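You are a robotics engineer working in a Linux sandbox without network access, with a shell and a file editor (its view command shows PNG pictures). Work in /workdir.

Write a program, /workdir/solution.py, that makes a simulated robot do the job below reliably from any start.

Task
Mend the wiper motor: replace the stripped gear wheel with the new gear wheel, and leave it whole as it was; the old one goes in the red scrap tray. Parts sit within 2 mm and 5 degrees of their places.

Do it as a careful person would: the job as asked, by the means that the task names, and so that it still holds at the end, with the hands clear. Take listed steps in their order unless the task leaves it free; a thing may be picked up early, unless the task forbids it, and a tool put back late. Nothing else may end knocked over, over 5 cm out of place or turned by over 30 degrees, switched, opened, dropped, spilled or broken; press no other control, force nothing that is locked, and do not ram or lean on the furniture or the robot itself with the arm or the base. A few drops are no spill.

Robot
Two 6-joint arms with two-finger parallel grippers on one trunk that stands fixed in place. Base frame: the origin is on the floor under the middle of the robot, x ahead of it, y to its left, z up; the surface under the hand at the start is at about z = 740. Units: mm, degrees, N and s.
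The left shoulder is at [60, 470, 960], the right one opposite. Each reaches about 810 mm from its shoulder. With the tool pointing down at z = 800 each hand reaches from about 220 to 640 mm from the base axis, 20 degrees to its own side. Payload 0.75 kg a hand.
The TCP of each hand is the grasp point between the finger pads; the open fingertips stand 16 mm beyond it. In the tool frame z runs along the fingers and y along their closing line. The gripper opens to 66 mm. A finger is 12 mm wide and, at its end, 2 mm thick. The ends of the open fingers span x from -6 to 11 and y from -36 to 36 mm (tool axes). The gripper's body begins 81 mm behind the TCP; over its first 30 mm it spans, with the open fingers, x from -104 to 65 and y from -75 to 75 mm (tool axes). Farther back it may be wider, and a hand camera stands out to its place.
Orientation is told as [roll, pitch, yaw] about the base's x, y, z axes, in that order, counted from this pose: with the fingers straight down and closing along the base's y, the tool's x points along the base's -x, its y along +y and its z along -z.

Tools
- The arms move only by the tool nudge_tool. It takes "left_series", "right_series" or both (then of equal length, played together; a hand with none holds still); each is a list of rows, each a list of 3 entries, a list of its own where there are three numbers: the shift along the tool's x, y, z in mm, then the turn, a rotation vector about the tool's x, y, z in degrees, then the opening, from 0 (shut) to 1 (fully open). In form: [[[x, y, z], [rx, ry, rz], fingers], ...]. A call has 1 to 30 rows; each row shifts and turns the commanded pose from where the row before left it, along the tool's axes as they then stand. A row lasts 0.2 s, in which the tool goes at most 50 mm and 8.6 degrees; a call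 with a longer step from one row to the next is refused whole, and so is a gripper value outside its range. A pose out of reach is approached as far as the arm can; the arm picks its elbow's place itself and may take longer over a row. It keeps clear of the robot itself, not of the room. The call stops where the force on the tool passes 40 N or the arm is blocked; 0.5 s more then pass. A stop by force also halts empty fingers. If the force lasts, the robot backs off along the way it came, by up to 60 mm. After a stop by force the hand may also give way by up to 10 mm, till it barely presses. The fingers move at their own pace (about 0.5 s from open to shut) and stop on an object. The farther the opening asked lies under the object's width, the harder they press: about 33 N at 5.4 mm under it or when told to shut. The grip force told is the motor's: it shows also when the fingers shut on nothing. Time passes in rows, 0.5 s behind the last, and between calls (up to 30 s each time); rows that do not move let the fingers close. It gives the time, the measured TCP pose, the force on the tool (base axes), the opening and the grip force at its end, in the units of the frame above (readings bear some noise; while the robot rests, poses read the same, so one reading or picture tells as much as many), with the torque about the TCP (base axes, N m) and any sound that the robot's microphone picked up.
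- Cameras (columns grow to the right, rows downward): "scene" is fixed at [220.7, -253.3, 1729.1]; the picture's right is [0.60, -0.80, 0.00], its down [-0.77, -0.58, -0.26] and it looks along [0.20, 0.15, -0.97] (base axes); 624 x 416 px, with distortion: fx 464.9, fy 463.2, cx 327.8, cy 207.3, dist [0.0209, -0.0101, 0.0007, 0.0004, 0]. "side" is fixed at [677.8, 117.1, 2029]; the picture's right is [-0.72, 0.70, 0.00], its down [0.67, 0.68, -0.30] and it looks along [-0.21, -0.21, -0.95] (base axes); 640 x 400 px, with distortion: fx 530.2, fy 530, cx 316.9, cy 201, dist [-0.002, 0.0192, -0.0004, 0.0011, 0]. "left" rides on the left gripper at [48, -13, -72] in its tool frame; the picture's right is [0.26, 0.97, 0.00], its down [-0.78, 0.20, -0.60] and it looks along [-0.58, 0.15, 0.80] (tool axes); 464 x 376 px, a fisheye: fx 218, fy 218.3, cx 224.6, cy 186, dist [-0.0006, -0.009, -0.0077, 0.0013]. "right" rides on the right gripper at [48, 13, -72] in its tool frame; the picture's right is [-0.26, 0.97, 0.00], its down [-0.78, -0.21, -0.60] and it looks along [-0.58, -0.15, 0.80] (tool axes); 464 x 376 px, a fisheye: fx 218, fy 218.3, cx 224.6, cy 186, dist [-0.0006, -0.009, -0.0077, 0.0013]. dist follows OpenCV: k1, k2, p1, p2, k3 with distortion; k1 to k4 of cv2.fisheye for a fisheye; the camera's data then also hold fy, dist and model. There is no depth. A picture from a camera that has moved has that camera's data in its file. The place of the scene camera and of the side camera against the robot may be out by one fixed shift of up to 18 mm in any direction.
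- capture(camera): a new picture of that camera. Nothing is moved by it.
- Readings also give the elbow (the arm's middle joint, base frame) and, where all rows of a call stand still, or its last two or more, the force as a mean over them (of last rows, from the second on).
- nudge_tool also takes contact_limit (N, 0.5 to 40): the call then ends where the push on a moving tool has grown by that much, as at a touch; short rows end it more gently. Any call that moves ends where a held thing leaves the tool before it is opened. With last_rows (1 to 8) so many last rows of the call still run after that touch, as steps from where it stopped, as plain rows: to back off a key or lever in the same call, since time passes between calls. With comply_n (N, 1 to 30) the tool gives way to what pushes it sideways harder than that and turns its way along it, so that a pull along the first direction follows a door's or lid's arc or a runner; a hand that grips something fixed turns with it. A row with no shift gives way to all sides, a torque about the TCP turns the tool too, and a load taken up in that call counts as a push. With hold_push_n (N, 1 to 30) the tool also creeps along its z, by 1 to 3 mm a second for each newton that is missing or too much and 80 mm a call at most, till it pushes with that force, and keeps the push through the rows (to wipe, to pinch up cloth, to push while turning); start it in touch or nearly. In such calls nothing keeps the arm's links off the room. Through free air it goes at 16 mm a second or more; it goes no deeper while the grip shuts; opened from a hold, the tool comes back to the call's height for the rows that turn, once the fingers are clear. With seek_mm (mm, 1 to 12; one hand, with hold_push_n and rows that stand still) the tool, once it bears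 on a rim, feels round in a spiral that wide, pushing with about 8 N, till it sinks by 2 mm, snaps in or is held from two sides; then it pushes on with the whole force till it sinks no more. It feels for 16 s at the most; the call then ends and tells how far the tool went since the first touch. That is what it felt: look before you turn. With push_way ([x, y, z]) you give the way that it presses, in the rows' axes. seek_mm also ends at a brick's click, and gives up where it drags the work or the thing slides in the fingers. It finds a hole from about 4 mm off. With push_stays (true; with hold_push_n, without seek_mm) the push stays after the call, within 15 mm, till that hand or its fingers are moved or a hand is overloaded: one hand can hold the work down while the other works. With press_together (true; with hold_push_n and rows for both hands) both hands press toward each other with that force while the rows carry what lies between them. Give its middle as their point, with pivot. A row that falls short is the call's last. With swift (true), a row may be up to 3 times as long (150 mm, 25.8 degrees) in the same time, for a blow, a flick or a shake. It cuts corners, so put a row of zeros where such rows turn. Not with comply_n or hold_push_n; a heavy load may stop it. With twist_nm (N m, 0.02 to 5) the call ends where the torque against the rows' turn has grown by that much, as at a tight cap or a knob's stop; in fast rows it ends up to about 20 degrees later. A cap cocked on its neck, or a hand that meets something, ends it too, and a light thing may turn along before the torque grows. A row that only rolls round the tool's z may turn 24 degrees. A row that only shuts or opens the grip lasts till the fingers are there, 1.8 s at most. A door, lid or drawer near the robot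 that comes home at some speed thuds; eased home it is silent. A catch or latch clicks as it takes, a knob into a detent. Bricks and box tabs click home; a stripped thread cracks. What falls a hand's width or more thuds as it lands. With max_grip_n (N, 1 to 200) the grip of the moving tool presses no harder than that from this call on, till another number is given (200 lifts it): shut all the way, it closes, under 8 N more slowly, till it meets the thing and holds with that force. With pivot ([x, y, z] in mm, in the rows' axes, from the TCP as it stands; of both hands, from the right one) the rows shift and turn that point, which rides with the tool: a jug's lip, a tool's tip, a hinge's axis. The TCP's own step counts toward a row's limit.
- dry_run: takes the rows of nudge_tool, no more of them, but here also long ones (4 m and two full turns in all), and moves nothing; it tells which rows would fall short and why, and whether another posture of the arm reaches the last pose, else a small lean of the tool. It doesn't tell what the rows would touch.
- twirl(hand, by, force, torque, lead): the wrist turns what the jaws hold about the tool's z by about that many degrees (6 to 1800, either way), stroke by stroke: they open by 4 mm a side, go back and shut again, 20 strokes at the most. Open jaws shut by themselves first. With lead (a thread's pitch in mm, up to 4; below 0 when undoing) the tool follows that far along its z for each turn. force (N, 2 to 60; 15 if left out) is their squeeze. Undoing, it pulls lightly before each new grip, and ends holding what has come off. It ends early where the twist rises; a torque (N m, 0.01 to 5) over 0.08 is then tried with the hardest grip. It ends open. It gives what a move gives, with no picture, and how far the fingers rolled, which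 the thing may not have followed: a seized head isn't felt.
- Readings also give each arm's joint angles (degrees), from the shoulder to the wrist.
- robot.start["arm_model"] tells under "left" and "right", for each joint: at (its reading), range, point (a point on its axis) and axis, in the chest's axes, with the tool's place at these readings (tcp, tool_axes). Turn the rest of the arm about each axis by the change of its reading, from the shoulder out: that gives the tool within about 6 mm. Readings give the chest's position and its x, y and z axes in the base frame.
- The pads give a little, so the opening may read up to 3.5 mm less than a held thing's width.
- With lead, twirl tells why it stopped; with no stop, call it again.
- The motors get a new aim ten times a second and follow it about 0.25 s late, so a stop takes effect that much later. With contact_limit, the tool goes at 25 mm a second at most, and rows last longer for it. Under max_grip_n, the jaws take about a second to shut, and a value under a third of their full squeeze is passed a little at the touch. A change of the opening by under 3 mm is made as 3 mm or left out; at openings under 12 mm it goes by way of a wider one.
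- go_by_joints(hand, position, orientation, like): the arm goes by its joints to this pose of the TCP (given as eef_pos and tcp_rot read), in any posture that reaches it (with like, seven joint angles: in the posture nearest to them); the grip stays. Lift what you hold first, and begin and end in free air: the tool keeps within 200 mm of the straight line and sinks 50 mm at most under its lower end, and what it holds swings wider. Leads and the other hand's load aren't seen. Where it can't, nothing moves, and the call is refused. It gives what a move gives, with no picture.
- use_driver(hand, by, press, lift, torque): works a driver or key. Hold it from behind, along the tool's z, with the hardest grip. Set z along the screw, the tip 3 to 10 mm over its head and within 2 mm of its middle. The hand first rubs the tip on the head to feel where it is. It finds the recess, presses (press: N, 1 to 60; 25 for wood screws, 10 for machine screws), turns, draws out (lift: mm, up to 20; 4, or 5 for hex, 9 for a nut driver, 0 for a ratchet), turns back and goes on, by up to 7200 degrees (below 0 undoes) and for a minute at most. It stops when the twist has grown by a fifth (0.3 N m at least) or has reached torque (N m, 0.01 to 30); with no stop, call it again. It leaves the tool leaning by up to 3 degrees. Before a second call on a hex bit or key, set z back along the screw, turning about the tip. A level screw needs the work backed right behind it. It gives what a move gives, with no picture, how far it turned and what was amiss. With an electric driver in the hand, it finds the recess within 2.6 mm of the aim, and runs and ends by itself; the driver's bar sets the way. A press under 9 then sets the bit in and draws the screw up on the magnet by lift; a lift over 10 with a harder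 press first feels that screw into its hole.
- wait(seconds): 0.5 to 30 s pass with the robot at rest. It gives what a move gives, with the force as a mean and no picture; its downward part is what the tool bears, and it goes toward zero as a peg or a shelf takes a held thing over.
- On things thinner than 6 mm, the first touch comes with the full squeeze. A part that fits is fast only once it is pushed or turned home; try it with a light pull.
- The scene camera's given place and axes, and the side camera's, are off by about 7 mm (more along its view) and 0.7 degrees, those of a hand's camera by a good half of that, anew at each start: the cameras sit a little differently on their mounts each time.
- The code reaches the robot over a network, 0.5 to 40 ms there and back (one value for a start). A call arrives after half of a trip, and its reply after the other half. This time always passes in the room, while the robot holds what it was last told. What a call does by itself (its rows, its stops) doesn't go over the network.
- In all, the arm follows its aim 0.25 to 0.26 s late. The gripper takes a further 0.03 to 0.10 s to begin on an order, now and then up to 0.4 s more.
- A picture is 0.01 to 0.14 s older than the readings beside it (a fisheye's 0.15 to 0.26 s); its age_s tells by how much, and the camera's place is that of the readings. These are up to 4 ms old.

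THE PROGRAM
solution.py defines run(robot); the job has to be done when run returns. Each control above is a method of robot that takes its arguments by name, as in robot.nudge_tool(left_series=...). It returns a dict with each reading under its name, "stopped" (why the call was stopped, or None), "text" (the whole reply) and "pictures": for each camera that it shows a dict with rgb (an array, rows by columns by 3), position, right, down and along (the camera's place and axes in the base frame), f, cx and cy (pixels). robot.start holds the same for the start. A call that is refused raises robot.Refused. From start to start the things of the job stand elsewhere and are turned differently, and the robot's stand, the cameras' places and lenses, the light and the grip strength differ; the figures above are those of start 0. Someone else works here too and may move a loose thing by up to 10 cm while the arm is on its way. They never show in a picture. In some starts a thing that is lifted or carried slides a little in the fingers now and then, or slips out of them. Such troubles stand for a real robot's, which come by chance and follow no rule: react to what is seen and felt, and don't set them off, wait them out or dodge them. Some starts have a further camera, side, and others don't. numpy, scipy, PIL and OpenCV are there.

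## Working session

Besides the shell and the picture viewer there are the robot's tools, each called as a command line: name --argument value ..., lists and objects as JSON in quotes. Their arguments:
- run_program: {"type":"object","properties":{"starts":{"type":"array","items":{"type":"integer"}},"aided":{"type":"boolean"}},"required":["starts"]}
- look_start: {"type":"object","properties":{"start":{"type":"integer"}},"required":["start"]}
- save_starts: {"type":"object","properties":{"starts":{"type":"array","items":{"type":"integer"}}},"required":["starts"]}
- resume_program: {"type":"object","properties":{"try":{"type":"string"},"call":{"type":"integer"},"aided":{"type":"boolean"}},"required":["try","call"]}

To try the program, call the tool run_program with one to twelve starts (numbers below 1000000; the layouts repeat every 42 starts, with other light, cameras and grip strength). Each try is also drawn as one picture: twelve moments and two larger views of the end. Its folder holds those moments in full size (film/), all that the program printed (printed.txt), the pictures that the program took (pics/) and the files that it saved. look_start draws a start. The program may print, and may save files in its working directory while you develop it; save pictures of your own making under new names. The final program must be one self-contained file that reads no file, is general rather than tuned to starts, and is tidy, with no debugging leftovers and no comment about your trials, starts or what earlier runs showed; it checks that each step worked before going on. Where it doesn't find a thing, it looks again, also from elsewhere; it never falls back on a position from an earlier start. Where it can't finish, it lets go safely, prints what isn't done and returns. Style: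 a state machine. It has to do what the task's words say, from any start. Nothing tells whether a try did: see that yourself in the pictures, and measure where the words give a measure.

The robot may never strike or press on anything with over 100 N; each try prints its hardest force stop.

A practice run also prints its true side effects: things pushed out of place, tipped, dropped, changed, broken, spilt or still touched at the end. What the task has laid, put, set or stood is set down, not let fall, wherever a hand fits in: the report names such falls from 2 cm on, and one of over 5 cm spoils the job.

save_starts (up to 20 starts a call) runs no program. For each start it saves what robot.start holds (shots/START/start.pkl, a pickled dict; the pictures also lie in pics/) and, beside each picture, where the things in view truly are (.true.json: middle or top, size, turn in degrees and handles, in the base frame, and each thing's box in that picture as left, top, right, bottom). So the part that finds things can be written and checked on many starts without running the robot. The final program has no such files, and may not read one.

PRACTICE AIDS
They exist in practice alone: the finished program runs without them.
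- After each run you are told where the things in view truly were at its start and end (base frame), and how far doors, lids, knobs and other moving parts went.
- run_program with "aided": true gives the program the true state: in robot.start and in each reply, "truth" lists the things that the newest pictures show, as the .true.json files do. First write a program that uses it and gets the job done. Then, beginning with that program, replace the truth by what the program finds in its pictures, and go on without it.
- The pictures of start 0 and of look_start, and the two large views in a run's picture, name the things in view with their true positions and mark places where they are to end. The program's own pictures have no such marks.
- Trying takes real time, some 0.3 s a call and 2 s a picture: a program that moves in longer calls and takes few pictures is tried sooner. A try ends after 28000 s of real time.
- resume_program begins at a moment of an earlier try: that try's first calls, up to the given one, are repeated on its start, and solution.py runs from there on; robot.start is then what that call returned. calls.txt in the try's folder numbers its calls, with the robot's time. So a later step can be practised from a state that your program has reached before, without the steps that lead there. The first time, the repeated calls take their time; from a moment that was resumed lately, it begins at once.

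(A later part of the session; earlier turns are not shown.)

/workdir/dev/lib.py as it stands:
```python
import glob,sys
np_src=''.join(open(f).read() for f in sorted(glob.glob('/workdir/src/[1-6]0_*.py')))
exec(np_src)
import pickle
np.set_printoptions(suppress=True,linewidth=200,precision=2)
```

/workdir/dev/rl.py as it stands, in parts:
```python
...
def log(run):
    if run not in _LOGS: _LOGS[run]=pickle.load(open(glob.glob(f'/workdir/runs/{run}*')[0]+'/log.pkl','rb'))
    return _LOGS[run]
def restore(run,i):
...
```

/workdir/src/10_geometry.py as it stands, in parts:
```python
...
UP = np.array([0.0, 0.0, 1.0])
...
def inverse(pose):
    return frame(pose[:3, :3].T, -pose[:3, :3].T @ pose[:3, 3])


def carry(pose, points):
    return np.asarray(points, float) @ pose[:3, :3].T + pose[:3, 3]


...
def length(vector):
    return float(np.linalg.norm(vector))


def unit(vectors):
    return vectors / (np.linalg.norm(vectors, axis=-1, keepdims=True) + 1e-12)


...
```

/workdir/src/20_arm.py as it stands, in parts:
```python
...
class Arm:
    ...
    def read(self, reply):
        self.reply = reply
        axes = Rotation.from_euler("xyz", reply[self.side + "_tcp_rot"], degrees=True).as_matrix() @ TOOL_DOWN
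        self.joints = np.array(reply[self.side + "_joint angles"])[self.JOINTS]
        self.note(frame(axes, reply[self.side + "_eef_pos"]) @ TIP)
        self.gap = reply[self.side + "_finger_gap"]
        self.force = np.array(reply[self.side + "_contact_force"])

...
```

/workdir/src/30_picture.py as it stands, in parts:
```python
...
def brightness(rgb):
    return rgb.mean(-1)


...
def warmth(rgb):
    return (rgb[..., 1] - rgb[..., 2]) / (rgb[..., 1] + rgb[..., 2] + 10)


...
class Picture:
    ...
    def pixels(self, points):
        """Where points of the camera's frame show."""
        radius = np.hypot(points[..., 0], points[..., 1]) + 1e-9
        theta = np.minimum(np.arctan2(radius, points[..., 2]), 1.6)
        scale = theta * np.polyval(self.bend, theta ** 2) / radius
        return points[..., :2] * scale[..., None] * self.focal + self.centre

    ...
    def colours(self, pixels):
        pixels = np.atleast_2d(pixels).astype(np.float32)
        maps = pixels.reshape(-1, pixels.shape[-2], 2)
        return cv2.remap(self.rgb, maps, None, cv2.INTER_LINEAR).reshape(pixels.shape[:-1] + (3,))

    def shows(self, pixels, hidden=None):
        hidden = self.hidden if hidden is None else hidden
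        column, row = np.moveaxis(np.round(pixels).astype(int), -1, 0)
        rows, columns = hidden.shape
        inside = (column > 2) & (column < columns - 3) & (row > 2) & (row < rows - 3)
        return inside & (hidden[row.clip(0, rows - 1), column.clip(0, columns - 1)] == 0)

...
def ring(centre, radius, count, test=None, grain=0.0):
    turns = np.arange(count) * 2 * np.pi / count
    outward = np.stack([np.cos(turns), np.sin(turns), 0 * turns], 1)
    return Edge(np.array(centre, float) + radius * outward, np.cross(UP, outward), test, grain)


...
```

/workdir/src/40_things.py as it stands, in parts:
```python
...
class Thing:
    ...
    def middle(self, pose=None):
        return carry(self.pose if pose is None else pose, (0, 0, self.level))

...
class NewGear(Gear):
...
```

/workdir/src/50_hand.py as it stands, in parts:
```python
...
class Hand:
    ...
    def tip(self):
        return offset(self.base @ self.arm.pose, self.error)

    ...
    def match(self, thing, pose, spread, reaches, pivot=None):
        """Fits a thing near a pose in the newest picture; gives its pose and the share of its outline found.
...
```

View /workdir/dev/a.png

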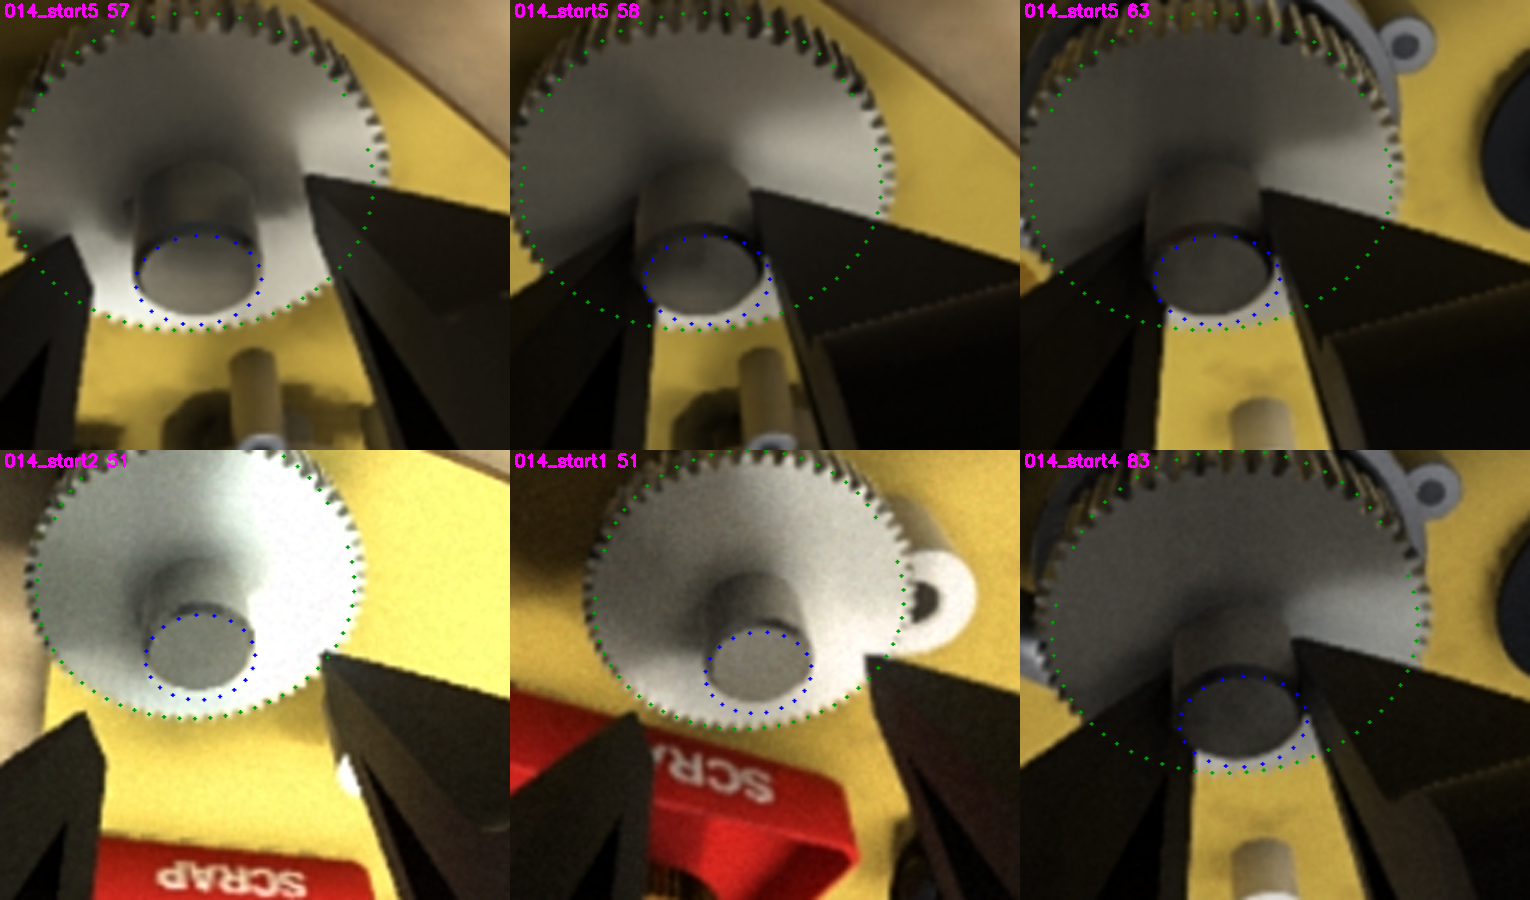

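```bash
cd /workdir && cat > /tmp/a.py <<'EOF'
exec(open('/workdir/dev/rl.py').read())
np.set_printoptions(precision=2,sign=' ',floatmode='fixed')
def white(inner, outer):
    return (warmth(inner) < 0.15) & ((warmth(outer) - warmth(inner) > 0.05) | (inner[..., 2] > 1.15 * outer[..., 2]))
R=[28.2]
NewGear.outline=lambda s,eye:[ring((0,0,38),R[0],56,white,3.2)]
NewGear.likeness=lambda s,rgb:rgb[...,0]*0+1
for k in range(6):
    run=f'014_start{k}'; L=log(run); T=None
    idx=[i for i,e in enumerate(L) if e['tag'] in('grasp','approach','pick_up','line_up','insert') and e['poses']['stripped gear wheel'] is None and i>30 and (e['load']=='new gear wheel' or length(e['tip'][:2,3]-e['poses']['new gear wheel'][:2,3])<15 and length(e['tip'][:2,3])>30)]
    idx=idx[:2]+idx[-9:] if len(idx)>11 and k not in(1,2) else idx[:3]
    for i in idx:
        J,H,e=restore(run,i); p=J.new; pose=p.pose
        seen,share=H.match(p,pose,(4,4,4,8,8,.1),(12,7,4,2,2))
        P=H.picture; px=P.pixels(carry(inverse(P.pose)@seen,p.spots)); c=P.colours(px)[P.shows(px)]
        fw=unit(H.tip[:3,2]*[1,1,0]); sd=np.cross(UP,fw); ax=seen[:3,2]
        tr=[t['tilt'] for t in e['truth'] if t['name']=='new gear wheel']; hd=inverse(H.tip)@seen
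        print(k,i,e['tag'][:5],'sh %.2f'%share,'z %.1f'%(p.middle(seen)[2]-790) if not e['load'] else 'held ','tilt',np.degrees([ax@fw,ax@sd]),tr,'hold',carry(hd,UP*p.grip) if e['gap']<20 else '','br',np.percentile(brightness(c),[10,50]).round(),'warm',np.percentile(warmth(c),[50,90]))
EOF
python3 /tmp/a.py | sed 's/  */ /g'
```

```text
0 46 appro sh 0.95 z 7.7 tilt [-0.44 -1.18] [0] hold br [ 153.00 225.00] warm [ 0.03 0.05]
0 47 appro sh 0.87 z 4.6 tilt [-1.98 0.09] [0] hold br [ 124.00 201.00] warm [ 0.03 0.06]
0 100 line_ sh 0.78 held tilt [-0.57 1.38] [2] hold [ 3.61 0.95 -7.11] br [ 89.00 103.00] warm [ 0.04 0.05]
0 101 inser sh 0.72 held tilt [-2.00 2.89] [2] hold [ 2.81 0.46 -4.35] br [ 90.00 106.00] warm [ 0.05 0.05]
0 102 inser sh 0.72 held tilt [-1.12 -1.74] [1] hold [ 3.16 0.53 -5.06] br [ 81.00 97.00] warm [ 0.05 0.05]
0 103 inser sh 0.75 held tilt [-1.64 2.76] [1] hold [ 2.82 0.44 -4.36] br [ 81.00 95.00] warm [ 0.05 0.05]
0 104 inser sh 0.70 held tilt [-0.84 -1.76] [1] hold [ 3.09 0.55 -5.13] br [ 83.00 100.00] warm [ 0.05 0.05]
0 105 inser sh 0.70 held tilt [-0.67 -1.37] [1] hold [ 3.11 0.57 -5.21] br [ 82.00 97.00] warm [ 0.05 0.05]
0 106 inser sh 0.65 held tilt [-0.96 -0.93] [1] hold [ 3.21 0.68 -5.60] br [ 81.00 95.00] warm [ 0.05 0.05]
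0 107 inser sh 0.72 held tilt [-0.71 -1.40] [1] hold [ 3.10 0.58 -5.17] br [ 83.00 100.00] warm [ 0.05 0.05]
0 108 inser sh 0.68 held tilt [-1.63 2.04] [1] hold [ 2.70 0.44 -4.08] br [ 90.00 104.00] warm [ 0.05 0.05]
1 49 appro sh 0.84 z 5.7 tilt [-0.81 -0.18] [0] hold br [ 105.00 185.00] warm [ 0.03 0.05]
1 50 appro sh 0.82 z 3.7 tilt [-1.69 0.55] [0] hold br [ 123.00 199.00] warm [ 0.03 0.06]
1 51 grasp sh 0.72 z 4.5 tilt [-0.09 1.26] [0] hold br [ 101.00 168.00] warm [ 0.04 0.06]
2 49 appro sh 0.89 z 3.8 tilt [-2.74 -0.16] [0] hold br [ 150.00 231.00] warm [ 0.02 0.03]
2 50 appro sh 0.82 z 3.8 tilt [-0.75 1.12] [0] hold br [ 147.00 214.00] warm [ 0.03 0.05]
2 51 grasp sh 0.87 z 5.9 tilt [ 1.80 -0.87] [0] hold br [ 140.00 176.00] warm [ 0.03 0.05]
3 50 appro sh 0.89 z 5.6 tilt [-0.36 0.67] [0] hold br [ 171.00 236.00] warm [ 0.05 0.07]
3 51 appro sh 0.82 z 3.9 tilt [-0.79 -0.40] [0] hold br [ 147.00 224.00] warm [ 0.05 0.08]
3 86 pick_ sh 0.76 held tilt [-0.38 0.33] [2] hold [ 2.73 0.36 -5.02] br [ 75.00 138.00] warm [ 0.08 0.09]
3 87 line_ sh 0.79 held tilt [-0.56 0.39] [1] hold [ 2.86 0.18 -5.06] br [ 84.00 129.00] warm [ 0.08 0.08]
3 88 inser sh 0.66 held tilt [-1.26 0.16] [2] hold [ 2.77 0.32 -4.91] br [ 86.00 134.00] warm [ 0.08 0.09]
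3 89 inser sh 0.62 held tilt [ 3.49 0.10] [2] hold [ 2.51 0.38 -4.72] br [ 82.00 129.00] warm [ 0.08 0.09]
3 90 inser sh 0.66 held tilt [-0.50 0.04] [2] hold [ 2.75 0.26 -5.01] br [ 77.00 127.00] warm [ 0.08 0.09]
3 91 inser sh 0.71 held tilt [-0.42 0.41] [2] hold [ 2.55 0.32 -5.00] br [ 77.00 126.00] warm [ 0.08 0.09]
3 92 inser sh 0.61 held tilt [-0.68 -0.23] [2] hold [ 2.65 0.32 -4.84] br [ 87.00 144.00] warm [ 0.08 0.09]
3 93 inser sh 0.68 held tilt [-0.57 0.00] [2] hold [ 2.66 0.23 -5.04] br [ 86.00 136.00] warm [ 0.08 0.09]
3 94 inser sh 0.60 held tilt [ 3.36 -0.62] [2] hold [ 2.96 0.01 -5.27] br [ 83.00 132.00] warm [ 0.08 0.09]
4 43 appro sh 0.89 z 7.2 tilt [-2.22 -2.83] [0] hold br [ 104.00 166.00] warm [ 0.02 0.05]
4 44 appro sh 0.75 z 3.8 tilt [-1.65 -1.22] [0] hold br [ 100.00 170.00] warm [ 0.02 0.05]
4 80 pick_ sh 0.77 held tilt [-0.49 0.71] [1] hold [ 3.97 0.47 -4.54] br [ 77.00 89.00] warm [ 0.04 0.05]
4 81 line_ sh 0.72 held tilt [-1.07 -1.19] [2] hold [ 4.21 0.12 -5.10] br [ 86.00 92.00] warm [ 0.04 0.04]
4 82 inser sh 0.82 held tilt [-1.34 -0.34] [2] hold [ 4.06 0.24 -5.08] br [ 69.00 85.00] warm [ 0.04 0.05]
4 83 inser sh 0.74 held tilt [-1.06 1.12] [1] hold [ 3.64 0.64 -4.20] br [ 66.00 84.00] warm [ 0.04 0.04]
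4 84 inser sh 0.64 held tilt [-1.12 -1.01] [2] hold [ 4.03 0.16 -4.85] br [ 72.00 90.00] warm [ 0.04 0.04]
4 85 inser sh 0.69 held tilt [-1.07 -0.15] [2] hold [ 3.98 0.27 -4.70] br [ 79.00 99.00] warm [ 0.04 0.05]
4 86 inser sh 0.56 held tilt [-0.88 0.14] [2] hold [ 4.03 0.32 -4.63] br [ 70.00 89.00] warm [ 0.04 0.05]
4 87 inser sh 0.67 held tilt [-0.72 -0.32] [2] hold [ 3.84 0.32 -4.69] br [ 64.00 82.00] warm [ 0.04 0.04]
4 88 inser sh 0.62 held tilt [-1.19 -0.14] [2] hold [ 3.85 0.31 -4.57] br [ 66.00 85.00] warm [ 0.04 0.04]
5 47 appro sh 0.95 z 7.7 tilt [ 0.98 -0.65] [0] hold br [ 134.00 212.00] warm [ 0.04 0.06]
5 48 appro sh 0.85 z 6.7 tilt [ 1.27 -0.65] [0] hold br [ 106.00 175.00] warm [ 0.04 0.06]
5 56 grasp sh 0.80 z 4.5 tilt [ 0.48 0.19] [0] hold br [ 90.00 125.00] warm [ 0.06 0.06]
5 57 grasp sh 0.86 z 3.8 tilt [-0.37 0.07] [0] hold br [ 91.00 125.00] warm [ 0.05 0.06]
5 58 grasp sh 0.79 z 4.0 tilt [ 0.16 0.10] [1] hold [ 2.62 0.60 -4.34] br [ 81.00 93.00] warm [ 0.06 0.06]
5 59 pick_ sh 0.92 held tilt [ 0.37 -0.20] [2] hold [ 2.59 0.58 -4.39] br [ 85.00 97.00] warm [ 0.06 0.06]
5 60 line_ sh 0.63 held tilt [-1.65 -1.77] [2] hold [ 2.34 0.46 -3.12] br [ 83.00 93.00] warm [ 0.05 0.06]
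5 61 inser sh 0.66 held tilt [-0.74 -0.90] [2] hold [ 2.41 0.51 -3.91] br [ 80.00 87.00] warm [ 0.06 0.06]
5 62 inser sh 0.74 held tilt [-1.15 -2.21] [3] hold [ 2.37 0.41 -3.48] br [ 78.00 86.00] warm [ 0.06 0.06]
5 63 inser sh 0.66 held tilt [-0.43 -0.45] [2] hold [ 2.44 0.52 -3.98] br [ 74.00 81.00] warm [ 0.06 0.06]
5 64 inser sh 0.68 held tilt [-1.09 -0.66] [3] hold [ 2.43 0.58 -3.76] br [ 86.00 96.00] warm [ 0.05 0.06]
```

```bash
cd /workdir && ls && wc -l src/* && cat src/10_geometry.py src/20_arm.py
```

```text
dev
mk.sh
pics
runs
shots
solution.py
src
start0
   74 src/10_geometry.py
  140 src/20_arm.py
  207 src/30_picture.py
  239 src/40_things.py
  312 src/50_hand.py
  288 src/60_job.py
 1260 total
"""Mend the wiper motor: swap the stripped gear wheel for the new one and close the case again.

All places are told in the board's frame: its origin lies under the gear case, x runs across the board away
from the robot, y along it, and z is the height over the floor.  Each picture of the right hand's camera is
fitted to the board and the motor, which tells where the fingertips truly are.  Units: mm, degrees, N.
"""
from collections import namedtuple

import cv2
import numpy as np
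from scipy.spatial.transform import Rotation

UP = np.array([0.0, 0.0, 1.0])


# ---------------------------------------------------------------------------------------------- geometry

def turn(rotvec):
    return Rotation.from_rotvec(rotvec, degrees=True).as_matrix()


def rotvec(matrix):
    return Rotation.from_matrix(matrix).as_rotvec(degrees=True)


def frame(axes=np.eye(3), origin=(0, 0, 0)):
    pose = np.eye(4)
    pose[:3, :3], pose[:3, 3] = axes, origin
    return pose


def inverse(pose):
    return frame(pose[:3, :3].T, -pose[:3, :3].T @ pose[:3, 3])


def carry(pose, points):
    return np.asarray(points, float) @ pose[:3, :3].T + pose[:3, 3]


def offset(pose, step):
    """The pose shifted by step[:3] and turned about its own origin by step[3:], both in the parent's axes."""
    step = np.asarray(step, float)
    axes = turn(step[3:]) @ pose[:3, :3] if len(step) > 3 else pose[:3, :3]
    return frame(axes, pose[:3, 3] + step[:3])


def difference(start, end):
    """The step with which offset() leads from start to end."""
    return np.r_[end[:3, 3] - start[:3, 3], rotvec(end[:3, :3] @ start[:3, :3].T)]


def length(vector):
    return float(np.linalg.norm(vector))


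def unit(vectors):
    return vectors / (np.linalg.norm(vectors, axis=-1, keepdims=True) + 1e-12)


def angle(a, b):
    return float(np.degrees(np.arccos(np.clip(unit(a) @ unit(b), -1, 1))))


def swing(a, b):
    """The shortest turn that takes direction a to direction b."""
    axis = np.cross(a, b)
    return turn(unit(axis if length(axis) > 1e-9 else np.cross(a, [0.6, 0.8, 0.0])) * angle(a, b))


def square(axes):
    u, _, vt = np.linalg.svd(np.asarray(axes, float))
    return u @ vt


# --------------------------------------------------------------------------------------------------- arm

TOOL_DOWN = np.diag([-1.0, 1.0, -1.0])
TIP = frame(origin=(3.8, 0.0, 16.5))          # the middle between the fingertips, in the tool's frame
FULL_GAP = 66.0


class Arm:
    """Moves the fingertips of one arm, in the frame of its own readings.

    Friction holds each joint until its command leads it by some angle, most of all the shoulder when it lifts,
    and the commands drift.  Both are learnt from the readings and made up for, so that the tips keep their line.
    """

    JOINTS = [0, 1, 3, 4, 5, 6]
    FINE = np.array([0.02, 0.03, 0.05, 0.1, 0.06, 0.2])         # travel too small to ask of a joint
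    FRICTION = np.array([0.13, 0.3, 0.2, 0.1, 0.2, 0.15])       # the lead that sets a joint going
    STIFFNESS = np.array([4.0, 3.6, 5.2, 2.3, 2.3, 2.3])        # N m a degree

    def __init__(self, robot, side):
        self.robot, self.side = robot, side
        model = robot.start["arm_model"][side]
        chest = frame(square(np.transpose(robot.start["chest axes"])), robot.start["chest position"])
        self.zero = np.array(model["at"])[self.JOINTS]
        self.limits = np.array(model["range"])[self.JOINTS]
        self.pivots = carry(chest, np.array(model["point"])[self.JOINTS])
        self.axes = unit(np.array(model["axis"])[self.JOINTS]) @ chest[:3, :3].T
        self.home = chest @ frame(square(np.transpose(model["tool_axes"])), model["tcp"]) @ TIP
        self.shoulder = self.pivots[1]
        self.drift = np.zeros(6)
        self.heave = 3.5                        # the lifting shoulder's further lead, for each metre of reach
        self.read(robot.start)
        self.command = self.pose
        self.opening = self.gap / FULL_GAP

    def read(self, reply):
        self.reply = reply
        axes = Rotation.from_euler("xyz", reply[self.side + "_tcp_rot"], degrees=True).as_matrix() @ TOOL_DOWN
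        self.joints = np.array(reply[self.side + "_joint angles"])[self.JOINTS]
        self.note(frame(axes, reply[self.side + "_eef_pos"]) @ TIP)
        self.gap = reply[self.side + "_finger_gap"]
        self.force = np.array(reply[self.side + "_contact_force"])

    def note(self, pose):
        self.pose, self.joints = pose, self.solve(pose, self.joints)[0]

    def forward(self, joints):
        """The pose of the tips at these joint angles, and its change per degree of each joint."""
        chain, axes, pivots = np.eye(4), [], []
        for axis, pivot, change in zip(self.axes, self.pivots, joints - self.zero):
            axes.append(chain[:3, :3] @ axis)
            pivots.append(carry(chain, pivot))
            spin = turn(axis * change)
            chain = chain @ frame(spin, pivot - spin @ pivot)
        pose = chain @ self.home
        return pose, np.vstack([np.radians(np.cross(axes, pose[:3, 3] - pivots)).T, np.transpose(axes)])

    def solve(self, pose, joints):
        """Joint angles for a pose, near the given ones, and whether they reach it with room to spare."""
        joints = np.array(joints, float)
        for _ in range(40):
            now, slope = self.forward(joints)
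            change = np.linalg.solve(slope.T @ slope + 1e-4 * np.eye(6), slope.T @ difference(now, pose))
            joints += change / max(1.0, np.abs(change).max() / 12)
            if np.abs(change).max() < 2e-3:
                inside = np.all((joints > self.limits[:, 0] + 4) & (joints < self.limits[:, 1] - 4))
                return joints, bool(inside and joints[2] > 22)
        return joints, False

    def reaches(self, pose):
        away = pose[:3, 3] - self.shoulder
        return self.solve(pose, [np.degrees(np.arctan2(away[1], away[0])), 10, 80, 0, 80, 0])[1]

    def aim(self, joints, travel, push):
        """The command that takes each joint by its travel to these angles, and then pushes with a force."""
        pose, slope = self.forward(joints)
        going = np.sign(travel) * (np.abs(travel) > self.FINE)
        lead = self.drift + self.FRICTION * going + np.degrees(slope[:3]).T @ push / 1000 / self.STIFFNESS
        lead[1] -= (0.0, 0.1, 1.0)[1 - int(going[1])] * self.heave * length((pose[:3, 3] - self.shoulder)[:2]) / 1000
        return self.forward(joints + lead)[0]

    def send(self, poses):
        """Commands one row for each pose."""
        rows = []
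        for pose in poses:
            step = TIP @ inverse(self.command) @ pose @ inverse(TIP)
            parts = int(max(length(step[:3, 3]) / 45, length(rotvec(step[:3, :3])) / 8)) + 1
            whole, start = difference(self.command, pose), self.command
            for part in range(1, parts + 1):
                target = offset(start, whole * part / parts)
                step = TIP @ inverse(self.command) @ target @ inverse(TIP)
                rows.append([step[:3, 3].tolist(), rotvec(step[:3, :3]).tolist(), float(self.opening)])
                self.command = target
        for first in range(0, len(rows), 30):
            self.read(self.robot.nudge_tool(**{self.side + "_series": rows[first:first + 30]}))
            if self.reply["stopped"]:
                self.command, self.drift = self.pose, np.zeros(6)
                raise Stopped(self.reply["stopped"])

    def move(self, goal, pace=25.0, push=None):
        """Goes straight to the goal, at most pace mm a row, and leaves the joints slack.

        A move that may touch something is given a push, which may be nought; if it is held up, it teaches nothing.
        """
        start, way = self.pose, difference(self.pose, goal)
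        count = int(max(length(way[:3]) / pace, length(way[3:]) / min(6.0, pace))) + 1
        path = [self.joints]
        for row in range(1, count + 1):
            joints, reached = self.solve(offset(start, way * row / count), path[-1])
            if not reached and row == count:
                raise OutOfReach(goal[:3, 3].round())
            path.append(joints)
        span = max(1, int(np.ceil(count / max(1.0, length(way[:3]) / 12))))
        travels = [path[min(count, max(row, span))] - path[max(0, row - span)] for row in range(1, count + 1)]
        none = np.zeros(3)
        aims = [self.aim(path[0], travels[0], none)] * (count > 1)
        aims += [self.aim(joints, travel, none) for joints, travel in zip(path[1:], travels)]
        if push is not None and push.any():
            aims += [self.aim(path[-1], travels[-1], push * share) for share in (0.25, 0.5, 0.75, 1.0)]
        self.send(aims + aims[-1:] * 3 + [self.aim(path[-1], np.zeros(6), none)])
        if push is None or (not push.any() and length(difference(self.pose, goal)[:3]) < 0.35 * length(way[:3])):
            short = np.clip(path[-1] - self.joints, -0.8, 0.8) * (np.abs(travels[-1]) > self.FINE)
            if travels[-1][1] < 0:
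                self.heave = np.clip(self.heave - 0.6 * short[1], 2.0, 6.0)
                short[1] *= 0.4
            self.drift += 0.6 * short

    def fingers(self, gap):
        self.opening = min(1.0, gap / FULL_GAP)
        self.send([self.command] * 3)


class Stopped(Exception):
    """The robot ended a move by itself."""


class OutOfReach(Exception):
    """The arm cannot take a pose."""
```

```bash
cd /workdir && cat src/30_picture.py src/40_things.py
```

```text
# ---------------------------------------------------------------------------------------------- pictures

def brightness(rgb):
    return rgb.mean(-1)


def yellowness(rgb):
    return (2 * rgb[..., 1] - rgb[..., 0] - rgb[..., 2]) / (rgb.sum(-1) + 10)


def warmth(rgb):
    return (rgb[..., 1] - rgb[..., 2]) / (rgb[..., 1] + rgb[..., 2] + 10)


def blueness(rgb):
    return (rgb[..., 2] - rgb[..., 0]) / (rgb[..., 2] + rgb[..., 0] + 20)


def redness(rgb):
    return (rgb[..., 0] - rgb[..., 1]) / (rgb[..., 0] + rgb[..., 1] + 20)


def ramp(value, none, full):
    return np.clip((value - none) / (full - none), 0, 1)


class Picture:
    """One picture of a hand camera, with its fisheye lens."""

    VIEW_RADIUS, LAST_ROW = 226, 275

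    def __init__(self, data):
        self.rgb = cv2.GaussianBlur(np.asarray(data["rgb"], np.float32), (0, 0), 0.6)
        self.pose = frame(square(np.transpose([data["right"], data["down"], data["along"]])), data["position"])
        self.focal = np.array([data["f"], data["fy"]])
        self.centre = np.array([data["cx"], data["cy"]])
        self.bend = np.r_[data["dist"][3::-1], 1.0]
        self.hidden = np.ones(self.rgb.shape[:2], np.uint8)
        cv2.circle(self.hidden, tuple(self.centre.astype(int).tolist()), self.VIEW_RADIUS, 0, -1)
        self.hidden[self.LAST_ROW:] = 1

    def pixels(self, points):
        """Where points of the camera's frame show."""
        radius = np.hypot(points[..., 0], points[..., 1]) + 1e-9
        theta = np.minimum(np.arctan2(radius, points[..., 2]), 1.6)
        scale = theta * np.polyval(self.bend, theta ** 2) / radius
        return points[..., :2] * scale[..., None] * self.focal + self.centre

    def rays(self, pixels):
        flat = (np.asarray(pixels, float) - self.centre) / self.focal
        radius = np.linalg.norm(flat, axis=-1, keepdims=True) + 1e-9
        theta = radius
        for _ in range(5):
            theta = radius / np.polyval(self.bend, theta ** 2)
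        return np.concatenate([flat * np.sin(theta) / radius, np.cos(theta)], -1)

    def shape(self, pose, pieces, margin=0):
        """The mask of convex pieces, each a cloud of points in a frame with that pose."""
        mask = np.zeros(self.hidden.shape, np.uint8)
        for piece in pieces:
            points = carry(inverse(self.pose) @ pose, piece)
            points = points[unit(points)[:, 2] > 0.1]
            if len(points) > 2:
                hull = cv2.convexHull(self.pixels(points).round().astype(np.int32))
                cv2.fillConvexPoly(mask, hull, 1)
                if margin:
                    cv2.polylines(mask, [hull], True, 1, 2 * margin)
        return mask

    def colours(self, pixels):
        pixels = np.atleast_2d(pixels).astype(np.float32)
        maps = pixels.reshape(-1, pixels.shape[-2], 2)
        return cv2.remap(self.rgb, maps, None, cv2.INTER_LINEAR).reshape(pixels.shape[:-1] + (3,))

    def shows(self, pixels, hidden=None):
        hidden = self.hidden if hidden is None else hidden
        column, row = np.moveaxis(np.round(pixels).astype(int), -1, 0)
        rows, columns = hidden.shape
        inside = (column > 2) & (column < columns - 3) & (row > 2) & (row < rows - 3)
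        return inside & (hidden[row.clip(0, rows - 1), column.clip(0, columns - 1)] == 0)

    def edges(self, pixels, normals, reach, test, grain):
        """Looks along each normal for the best edge that passes test(inner colour, outer colour).

        The colours are averaged over grain pixels along the edge, which smooths away the teeth of a wheel.
        """
        stretch = max(1.0, grain / 4)
        steps = 0.5 * stretch * np.arange(-6 - int(2 * reach / stretch), 7 + int(2 * reach / stretch))
        line = pixels[:, None] + normals[:, None] * steps[:, None]
        across = (normals[:, ::-1] * [-1, 1])[:, None] * max(2.5, grain)
        profile = sum(self.colours(line + across * share) for share in (-0.4, -0.2, 0.0, 0.2, 0.4)) / 5
        jump = np.linalg.norm(profile[:, 4:-8] - profile[:, 8:-4], axis=2)
        steps = steps[6:-6]
        good = test(profile[:, 1:-11], profile[:, 11:-1]) & (jump > 8)
        good[:, 1:-1] &= (jump[:, 1:-1] >= jump[:, :-2]) & (jump[:, 1:-1] > jump[:, 2:])
        good[:, [0, -1]] = False
        score = good * np.sqrt(jump) * np.exp(-0.5 * (steps / reach) ** 2)
        rows, best = np.arange(len(pixels)), score.argmax(1).clip(1, len(steps) - 2)
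        low, top, high = (jump[rows, best + k] for k in (-1, 0, 1))
        distance = steps[best] + 0.25 * stretch * (low - high) / np.minimum(low - 2 * top + high, -1e-6)
        return pixels + normals * distance[:, None], score[rows, best] > 0

    def plan_view(self, height, hidden, cell):
        """The picture as seen from straight above on a level plane: places, colours, and which of them show."""
        x, y = np.meshgrid(*(np.arange(-450, 451, cell) + self.pose[k, 3] for k in (0, 1)), indexing="ij")
        places = np.stack([x, y, np.full(x.shape, height)], -1)
        pixels = self.pixels(carry(inverse(self.pose), places))
        steep = unit(places - self.pose[:3, 3])[..., 2] < -0.35
        return places, self.colours(pixels), steep & self.shows(pixels, hidden)


# A piece of outline: points, their tangents (anticlockwise round the inside, as the camera sees it),
# a test of the colours on its two sides, and the length of its teeth.
Edge = namedtuple("Edge", "points tangents test grain", defaults=[0.0])
# A rigid thing: place(parameters) is its pose in the camera's frame, outline(eye) its edges as seen from eye.
Body = namedtuple("Body", "place outline hidden")
Fit = namedtuple("Fit", "values found sought")


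def stroke(start, end, count, test, margin=0.0):
    start, end = np.array(start, float), np.array(end, float)
    shares = margin + (1 - 2 * margin) * (np.arange(count) + 0.5) / count
    return Edge(start + (end - start) * shares[:, None], np.tile(unit(end - start), (count, 1)), test)


def rectangle(xs, ys, z, spacing, test, margin=0.0):
    corners = np.array([(xs[0], ys[0], z), (xs[1], ys[0], z), (xs[1], ys[1], z), (xs[0], ys[1], z)], float)
    return [stroke(a, b, max(1, int(length(b - a) / spacing)), test, margin / length(b - a))
            for a, b in zip(corners, np.roll(corners, -1, 0))]


def ring(centre, radius, count, test=None, grain=0.0):
    turns = np.arange(count) * 2 * np.pi / count
    outward = np.stack([np.cos(turns), np.sin(turns), 0 * turns], 1)
    return Edge(np.array(centre, float) + radius * outward, np.cross(UP, outward), test, grain)


def only(edge, keep):
    return edge._replace(points=edge.points[keep], tangents=edge.tangents[keep])


def facing(edge, eye):
    """How squarely the wall under each point of a level outline faces the eye, from -1 to 1."""
    return (np.cross(edge.tangents, UP) * unit(eye - edge.points)).sum(1)


def far_side(edge, eye):
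    return only(edge, facing(edge, eye) <= 0)


def near_side(edge, eye):
    return only(edge, facing(edge, eye) > 0)


def silhouette(bottom, top, eye):
    """The outline of a drum between two rings, as seen from any side."""
    edges = []
    for edge, side in ((bottom, -1), (top, 1)):
        above = np.sign(eye[2] - edge.points[0, 2])
        edge = only(edge, facing(edge, eye) * above * side <= 0)
        edges.append(edge._replace(tangents=edge.tangents * above))
    return edges


def fit(picture, bodies, prior, reaches, values=None):
    """Finds the parameters at which the bodies' outlines lie on the picture's edges.

    prior holds how far each parameter may be from zero; the edges are sought anew within each of the reaches.
    """
    prior = np.asarray(prior, float)
    values = np.zeros(len(prior)) if values is None else np.array(values, float)
    for reach in reaches:
        matches, sought = [], []
        for body in bodies:
            pose = body.place(values)
            parts = [(np.zeros((0, 3)), np.zeros((0, 2)), np.zeros((0, 2)))]
            sought.append(0)
            for edge in body.outline(inverse(pose)[:3, 3]):
                pixels = picture.pixels(carry(pose, edge.points))
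                keep = picture.shows(pixels, body.hidden)
                if not keep.any():
                    continue
                edge, pixels = only(edge, keep), pixels[keep]
                along = (picture.pixels(carry(pose, edge.points + 0.1 * edge.tangents)) - pixels) / 0.1
                normals = unit(along)[:, ::-1] * [-1, 1]
                grain = edge.grain * np.linalg.norm(along, axis=1).mean()
                found, good = picture.edges(pixels, normals, reach, edge.test, grain)
                good &= picture.shows(found, body.hidden)
                parts.append((edge.points[good], found[good], normals[good] / max(1.0, grain / 4)))
                sought[-1] += len(pixels)
            matches.append([np.concatenate(column) for column in zip(*parts)])

        def misses(trial):
            return [((picture.pixels(carry(body.place(trial), points)) - found) * normals).sum(1)
                    for body, (points, found, normals) in zip(bodies, matches)]

        scale = max(0.4, reach / 5)
        for _ in range(4):
            miss = np.concatenate(misses(values))
            slope = np.stack([np.concatenate(misses(values + step)) - miss
                              for step in 0.01 * np.eye(len(values))], 1) / 0.01
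            weight = 1 / (1 + (miss / scale) ** 2) / (2 * scale) ** 2
            normal = slope.T @ (slope * weight[:, None]) + np.diag(prior ** -2)
            values = values - np.linalg.solve(normal, slope.T @ (weight * miss) + values / prior ** 2)
    return Fit(values, np.array([(np.abs(miss) < 1.0).sum() for miss in misses(values)]), np.array(sought))


# ------------------------------------------------------------------------------- the board and the motor

TABLE_TOP, BOARD_TOP = 740.0, 752.0
BOARD_X, BOARD_Y = (-125.0, 175.0), (-294.0, 256.0)
RESTS = [(-50.4, -204.2, 779.0), (125.2, 111.3, 779.0)]
CASE = frame(turn([0.6, 0.2, 0.0]), (0.0, 0.0, 782.3))     # the motor's frame: the middle of the case's floor
RIM = 18.3

# What stands on the board for good, as upright walls with round ends: start, end, radius, top.
FIXTURES = [((0, 0), (0, 0), 36, 801), ((0, 0), (0, 0), 49, 784), ((42, -70), (42, -112), 29, 807),
            ((42, -50), (42, 22), 9, 792), ((25, -89), (59, -89), 25, 783)]
FIXTURES += [(rest[:2], rest[:2], 14, rest[2]) for rest in RESTS]


def yellow_inside(inner, outer):
    return ((warmth(inner) - warmth(outer) > 0.05) & (yellowness(inner) > 0.075) & (redness(outer) < 0.2)
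            & (brightness(inner) > 70) & (brightness(outer) > 50))


def grey_inside(inner, outer):
    return (warmth(outer) - warmth(inner) > 0.06) & (warmth(inner) < 0.16)


def white_inside(inner, outer):
    return (inner[..., 2] > 1.15 * outer[..., 2]) & (warmth(inner) < 0.15) & (brightness(inner) > 70)


def black_inside(inner, outer):
    return (brightness(inner) < 0.65 * brightness(outer)) & (brightness(inner) < 100)


def darker_inside(inner, outer):
    return brightness(inner) < 0.88 * brightness(outer)


def blue_inside(inner, outer):
    return (blueness(inner) - blueness(outer) > 0.15) & (blueness(inner) > 0.08)


def blue_outside(inner, outer):
    return blue_inside(outer, inner)


def brass_inside(inner, outer):
    return (warmth(inner) > 0.17) & (redness(inner) > 0.03)


def brown_inside(inner, outer):
    return (redness(inner) > 0.07) & (warmth(inner) > 0.12) & (inner[..., 0] < 0.85 * outer[..., 0])


def red_inside(inner, outer):
    return (redness(inner) > 0.28) & (redness(outer) < 0.2)


def yellow(rgb):
    return ramp(yellowness(rgb), 0.055, 0.085) * ramp(warmth(rgb), 0.12, 0.18)


def black(rgb):
    return ramp(brightness(rgb), 115, 90) * ramp(warmth(rgb), 0.14, 0.08) * ramp(np.abs(blueness(rgb)), 0.25, 0.15)


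def board_outline(eye):
    edges = [far_side(side, eye) for side in rectangle(BOARD_X, BOARD_Y, BOARD_TOP, 8, yellow_inside)]
    for rest in RESTS:
        edges += [far_side(ring(rest, 13.4, 20, grey_inside), eye), near_side(ring(rest, 5.5, 12, darker_inside), eye)]
    return edges + rectangle((7.3, 15.4), (-107.2, -70.7), 782.3, 4, white_inside, 1)[:3]


def motor_outline(eye):
    """The label, the tops of two legs, and the rim of the gear case."""
    edges = rectangle((35.9, 48.5), (-109.6, -62.8), 23.7, 3, white_inside, 1)
    for leg in ((-32.2, 27.05, 0.4), (-32.2, -27.0, 0.4)):
        edges += [ring(leg, 6.65, 12, grey_inside), ring(leg, 2.8, 12, darker_inside)]
    return edges + [ring((0, 0, RIM), 35.8, 50, grey_inside)]


def ground(x, y):
    """The height of the board or the table at these places."""
    inside = (x > BOARD_X[0]) & (x < BOARD_X[1]) & (y > BOARD_Y[0]) & (y < BOARD_Y[1])
    return np.where(inside, BOARD_TOP, TABLE_TOP)


def clearance(points, walls):
    """How far the nearest of the points stays from the walls."""
    least = np.inf
    for start, end, radius, top in walls:
        run, apart = np.subtract(end, start), points[:, :2] - start
        share = np.clip(apart @ run / (run @ run + 1e-9), 0, 1)
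        aside = np.linalg.norm(apart - share[:, None] * run, axis=1) - radius
        least = min(least, np.maximum(aside, points[:, 2] - top).min())
    return least


def cloud(corners):
    """Corners and points between them, close enough together to follow the lens's bending."""
    corners = np.array(corners, float)
    shares = np.linspace(0, 0.5, 3)[:, None]
    return (corners[:, None, None] + (corners[None, :, None] - corners[:, None, None]) * shares).reshape(-1, 3)


def box(xs, ys, zs):
    return cloud([(x, y, z) for x in xs for y in ys for z in zs])


BOARD_PIECES = [np.vstack([ring((x, y, z), 14, 12).points for z in (BOARD_TOP, top)]) for x, y, top in RESTS]
BOARD_PIECES.append(box((7, 77), (-108, -70), (BOARD_TOP, 783)))
MOTOR_PIECES = [box((16, 68), (-136, -50), (-25, 16)), box((32, 52), (-130, -50), (0, 24)),
                box((33, 51), (-50, 28), (-10, 9)), box((-39, -25), (-34, 34), (-30, 1)),
                np.vstack([ring((0, 0, z), 36, 24).points for z in (-6, RIM)])]


# ------------------------------------------------------------------------------------------ loose things

class Thing:
    """Something loose.  Its frame has its origin at its foot, and z along its axis.

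    likeness(rgb) is near 1 on its colour.  That shows at its spots, and from afar within patch mm of its middle,
    which lies level mm up its axis.
    """

    turns = [np.eye(3)]
    play = (1.0, 1.0, 1.0)

    def __init__(self, name):
        self.name, self.pose, self.under, self.seated = name, None, None, False

    def middle(self, pose=None):
        return carry(self.pose if pose is None else pose, (0, 0, self.level))

    def points(self, pose=None):
        return carry(self.pose if pose is None else pose, np.vstack(self.pieces))

    def rested(self, pose, eye, within=6.0):
        """The pose slid along the line of sight till it bears on the ground, if that is so near."""
        middle, axes = self.middle(pose), pose[:3, :3]
        if angle(axes[:, 2], UP) < 4:
            axes = swing(axes[:, 2], UP) @ axes
        upright = frame(axes, middle - axes[:, 2] * self.level)
        x, y, z = self.points(upright).T
        gap = (z - ground(x, y)).min()
        return offset(upright, (middle - eye) * gap / (eye - middle)[2]) if abs(gap) < within else pose

    def postures(self, eye, place):
        """The ways it may lie on the ground, where its middle shows at this place."""
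        return [self.rested(frame(axes, place - axes[:, 2] * self.level), eye, np.inf) for axes in self.turns]


class Tray(Thing):
    level, patch, floor = 15.0, 50.0, 4.0
    play = (1.0, 1.0, 8.0)
    pieces = [box((-55, 55), (-60, 60), (0, 30))]
    spots = ring((0, 0, 20), 44, 24).points
    turns = [turn([0, 0, yaw]) for yaw in range(0, 180, 20)]

    def likeness(self, rgb):
        return ramp(redness(rgb), 0.2, 0.3) * ramp(warmth(rgb), 0.3, 0.2)

    def outline(self, eye):
        return ([far_side(side, eye) for side in rectangle((-55, 55), (-60, 60), 30, 5, red_inside, 8)]
                + [near_side(side, eye) for side in rectangle((-53, 53), (-58, 58), 1, 5, red_inside, 8)])

    def walls(self):
        corners = carry(self.pose, [(-53, -58, 30), (53, -58, 30), (53, 58, 30), (-53, 58, 30)])
        return [(a[:2], b[:2], 2, max(a[2], b[2])) for a, b in zip(corners, np.roll(corners, 1, 0))]

    def holds(self, part):
        x, y, z = carry(inverse(self.pose), part.middle())
        return abs(x) < 40 and abs(y) < 45 and z < 45


class Part(Thing):
    """A round part of the motor, made of tiers (radius, bottom, top); the last one is the hub to grip.

    Its foot begins to engage entry mm over the floor of the case, and is home at seat mm.
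    """

    def __init__(self, name):
        super().__init__(name)
        self.pieces = [np.vstack([ring((0, 0, z), radius, 24).points for z in ends]) for radius, *ends in self.tiers]
        self.radius = max(tier[0] for tier in self.tiers)
        radius, bottom, top = self.tiers[-1]
        self.hub, self.opening, self.grip = 2 * radius, 2 * radius + 18, bottom + 0.36 * (top - bottom)

    def walls(self):
        return [(self.middle()[:2], self.middle()[:2], self.radius, self.points()[:, 2].max())]


class Gear(Part):
    tiers = [(5.0, 0.0, 26.0), (29.5, 26.0, 38.0), (8.8, 38.0, 54.0)]
    level, patch, entry, seat, fit = 38.0, 26.0, 0.4, -25.6, 3.0
    spots = ring((0, 0, 38), 19, 24).points
    turns = [np.eye(3)] + [turn([0, 0, yaw]) @ turn([0, 47, 0]) for yaw in range(0, 360, 30)]

    def outline(self, eye):
        return silhouette(*(ring((0, 0, z), 28.6, 56, self.test, 3.2) for z in (26, 38)), eye)


class NewGear(Gear):
    test = staticmethod(white_inside)

    def likeness(self, rgb):
        return ramp(warmth(rgb), 0.12, 0.08) * ramp(brightness(rgb), 70, 100) * ramp(redness(rgb), 0.15, 0.1)


class OldGear(Gear):
    test = staticmethod(brown_inside)

    def likeness(self, rgb):
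        return ramp(redness(rgb), 0.07, 0.11) * ramp(redness(rgb), 0.35, 0.27) * ramp(warmth(rgb), 0.13, 0.18)


class Disc(Part):
    tiers = [(24.0, 0.0, 1.7), (13.0, 1.7, 13.0)]
    level, patch, entry, seat, fit = 9.0, 13.0, 28.4, 12.4, 3.0
    spots = ring((0, 0, 12), 11.5, 24).points

    def likeness(self, rgb):
        return ramp(blueness(rgb), 0.08, 0.2)

    def outline(self, eye):
        return (silhouette(ring((0, 0, 1.8), 13.3, 40, blue_inside), ring((0, 0, 13.25), 12.95, 40, blue_inside), eye)
                + silhouette(*(ring((0, 0, z), 24, 48, brass_inside) for z in (0.9, 1.5)), eye)
                + [near_side(ring((0, 0, 13), 10, 30, blue_outside), eye)])


class Cover(Part):
    tiers = [(31.0, 0.0, 6.0), (36.0, 6.0, 9.0), (18.6, 9.0, 21.0)]
    level, patch, entry, seat, fit = 9.0, 33.0, RIM, RIM - 6.0, 28.0
    spots = ring((0, 0, 9), 28, 24).points

    def likeness(self, rgb):
        return black(rgb)

    def outline(self, eye):
        return silhouette(ring((0, 0, 6), 35.6, 80, black_inside), ring((0, 0, 8.9), 35.8, 80, black_inside), eye)
```

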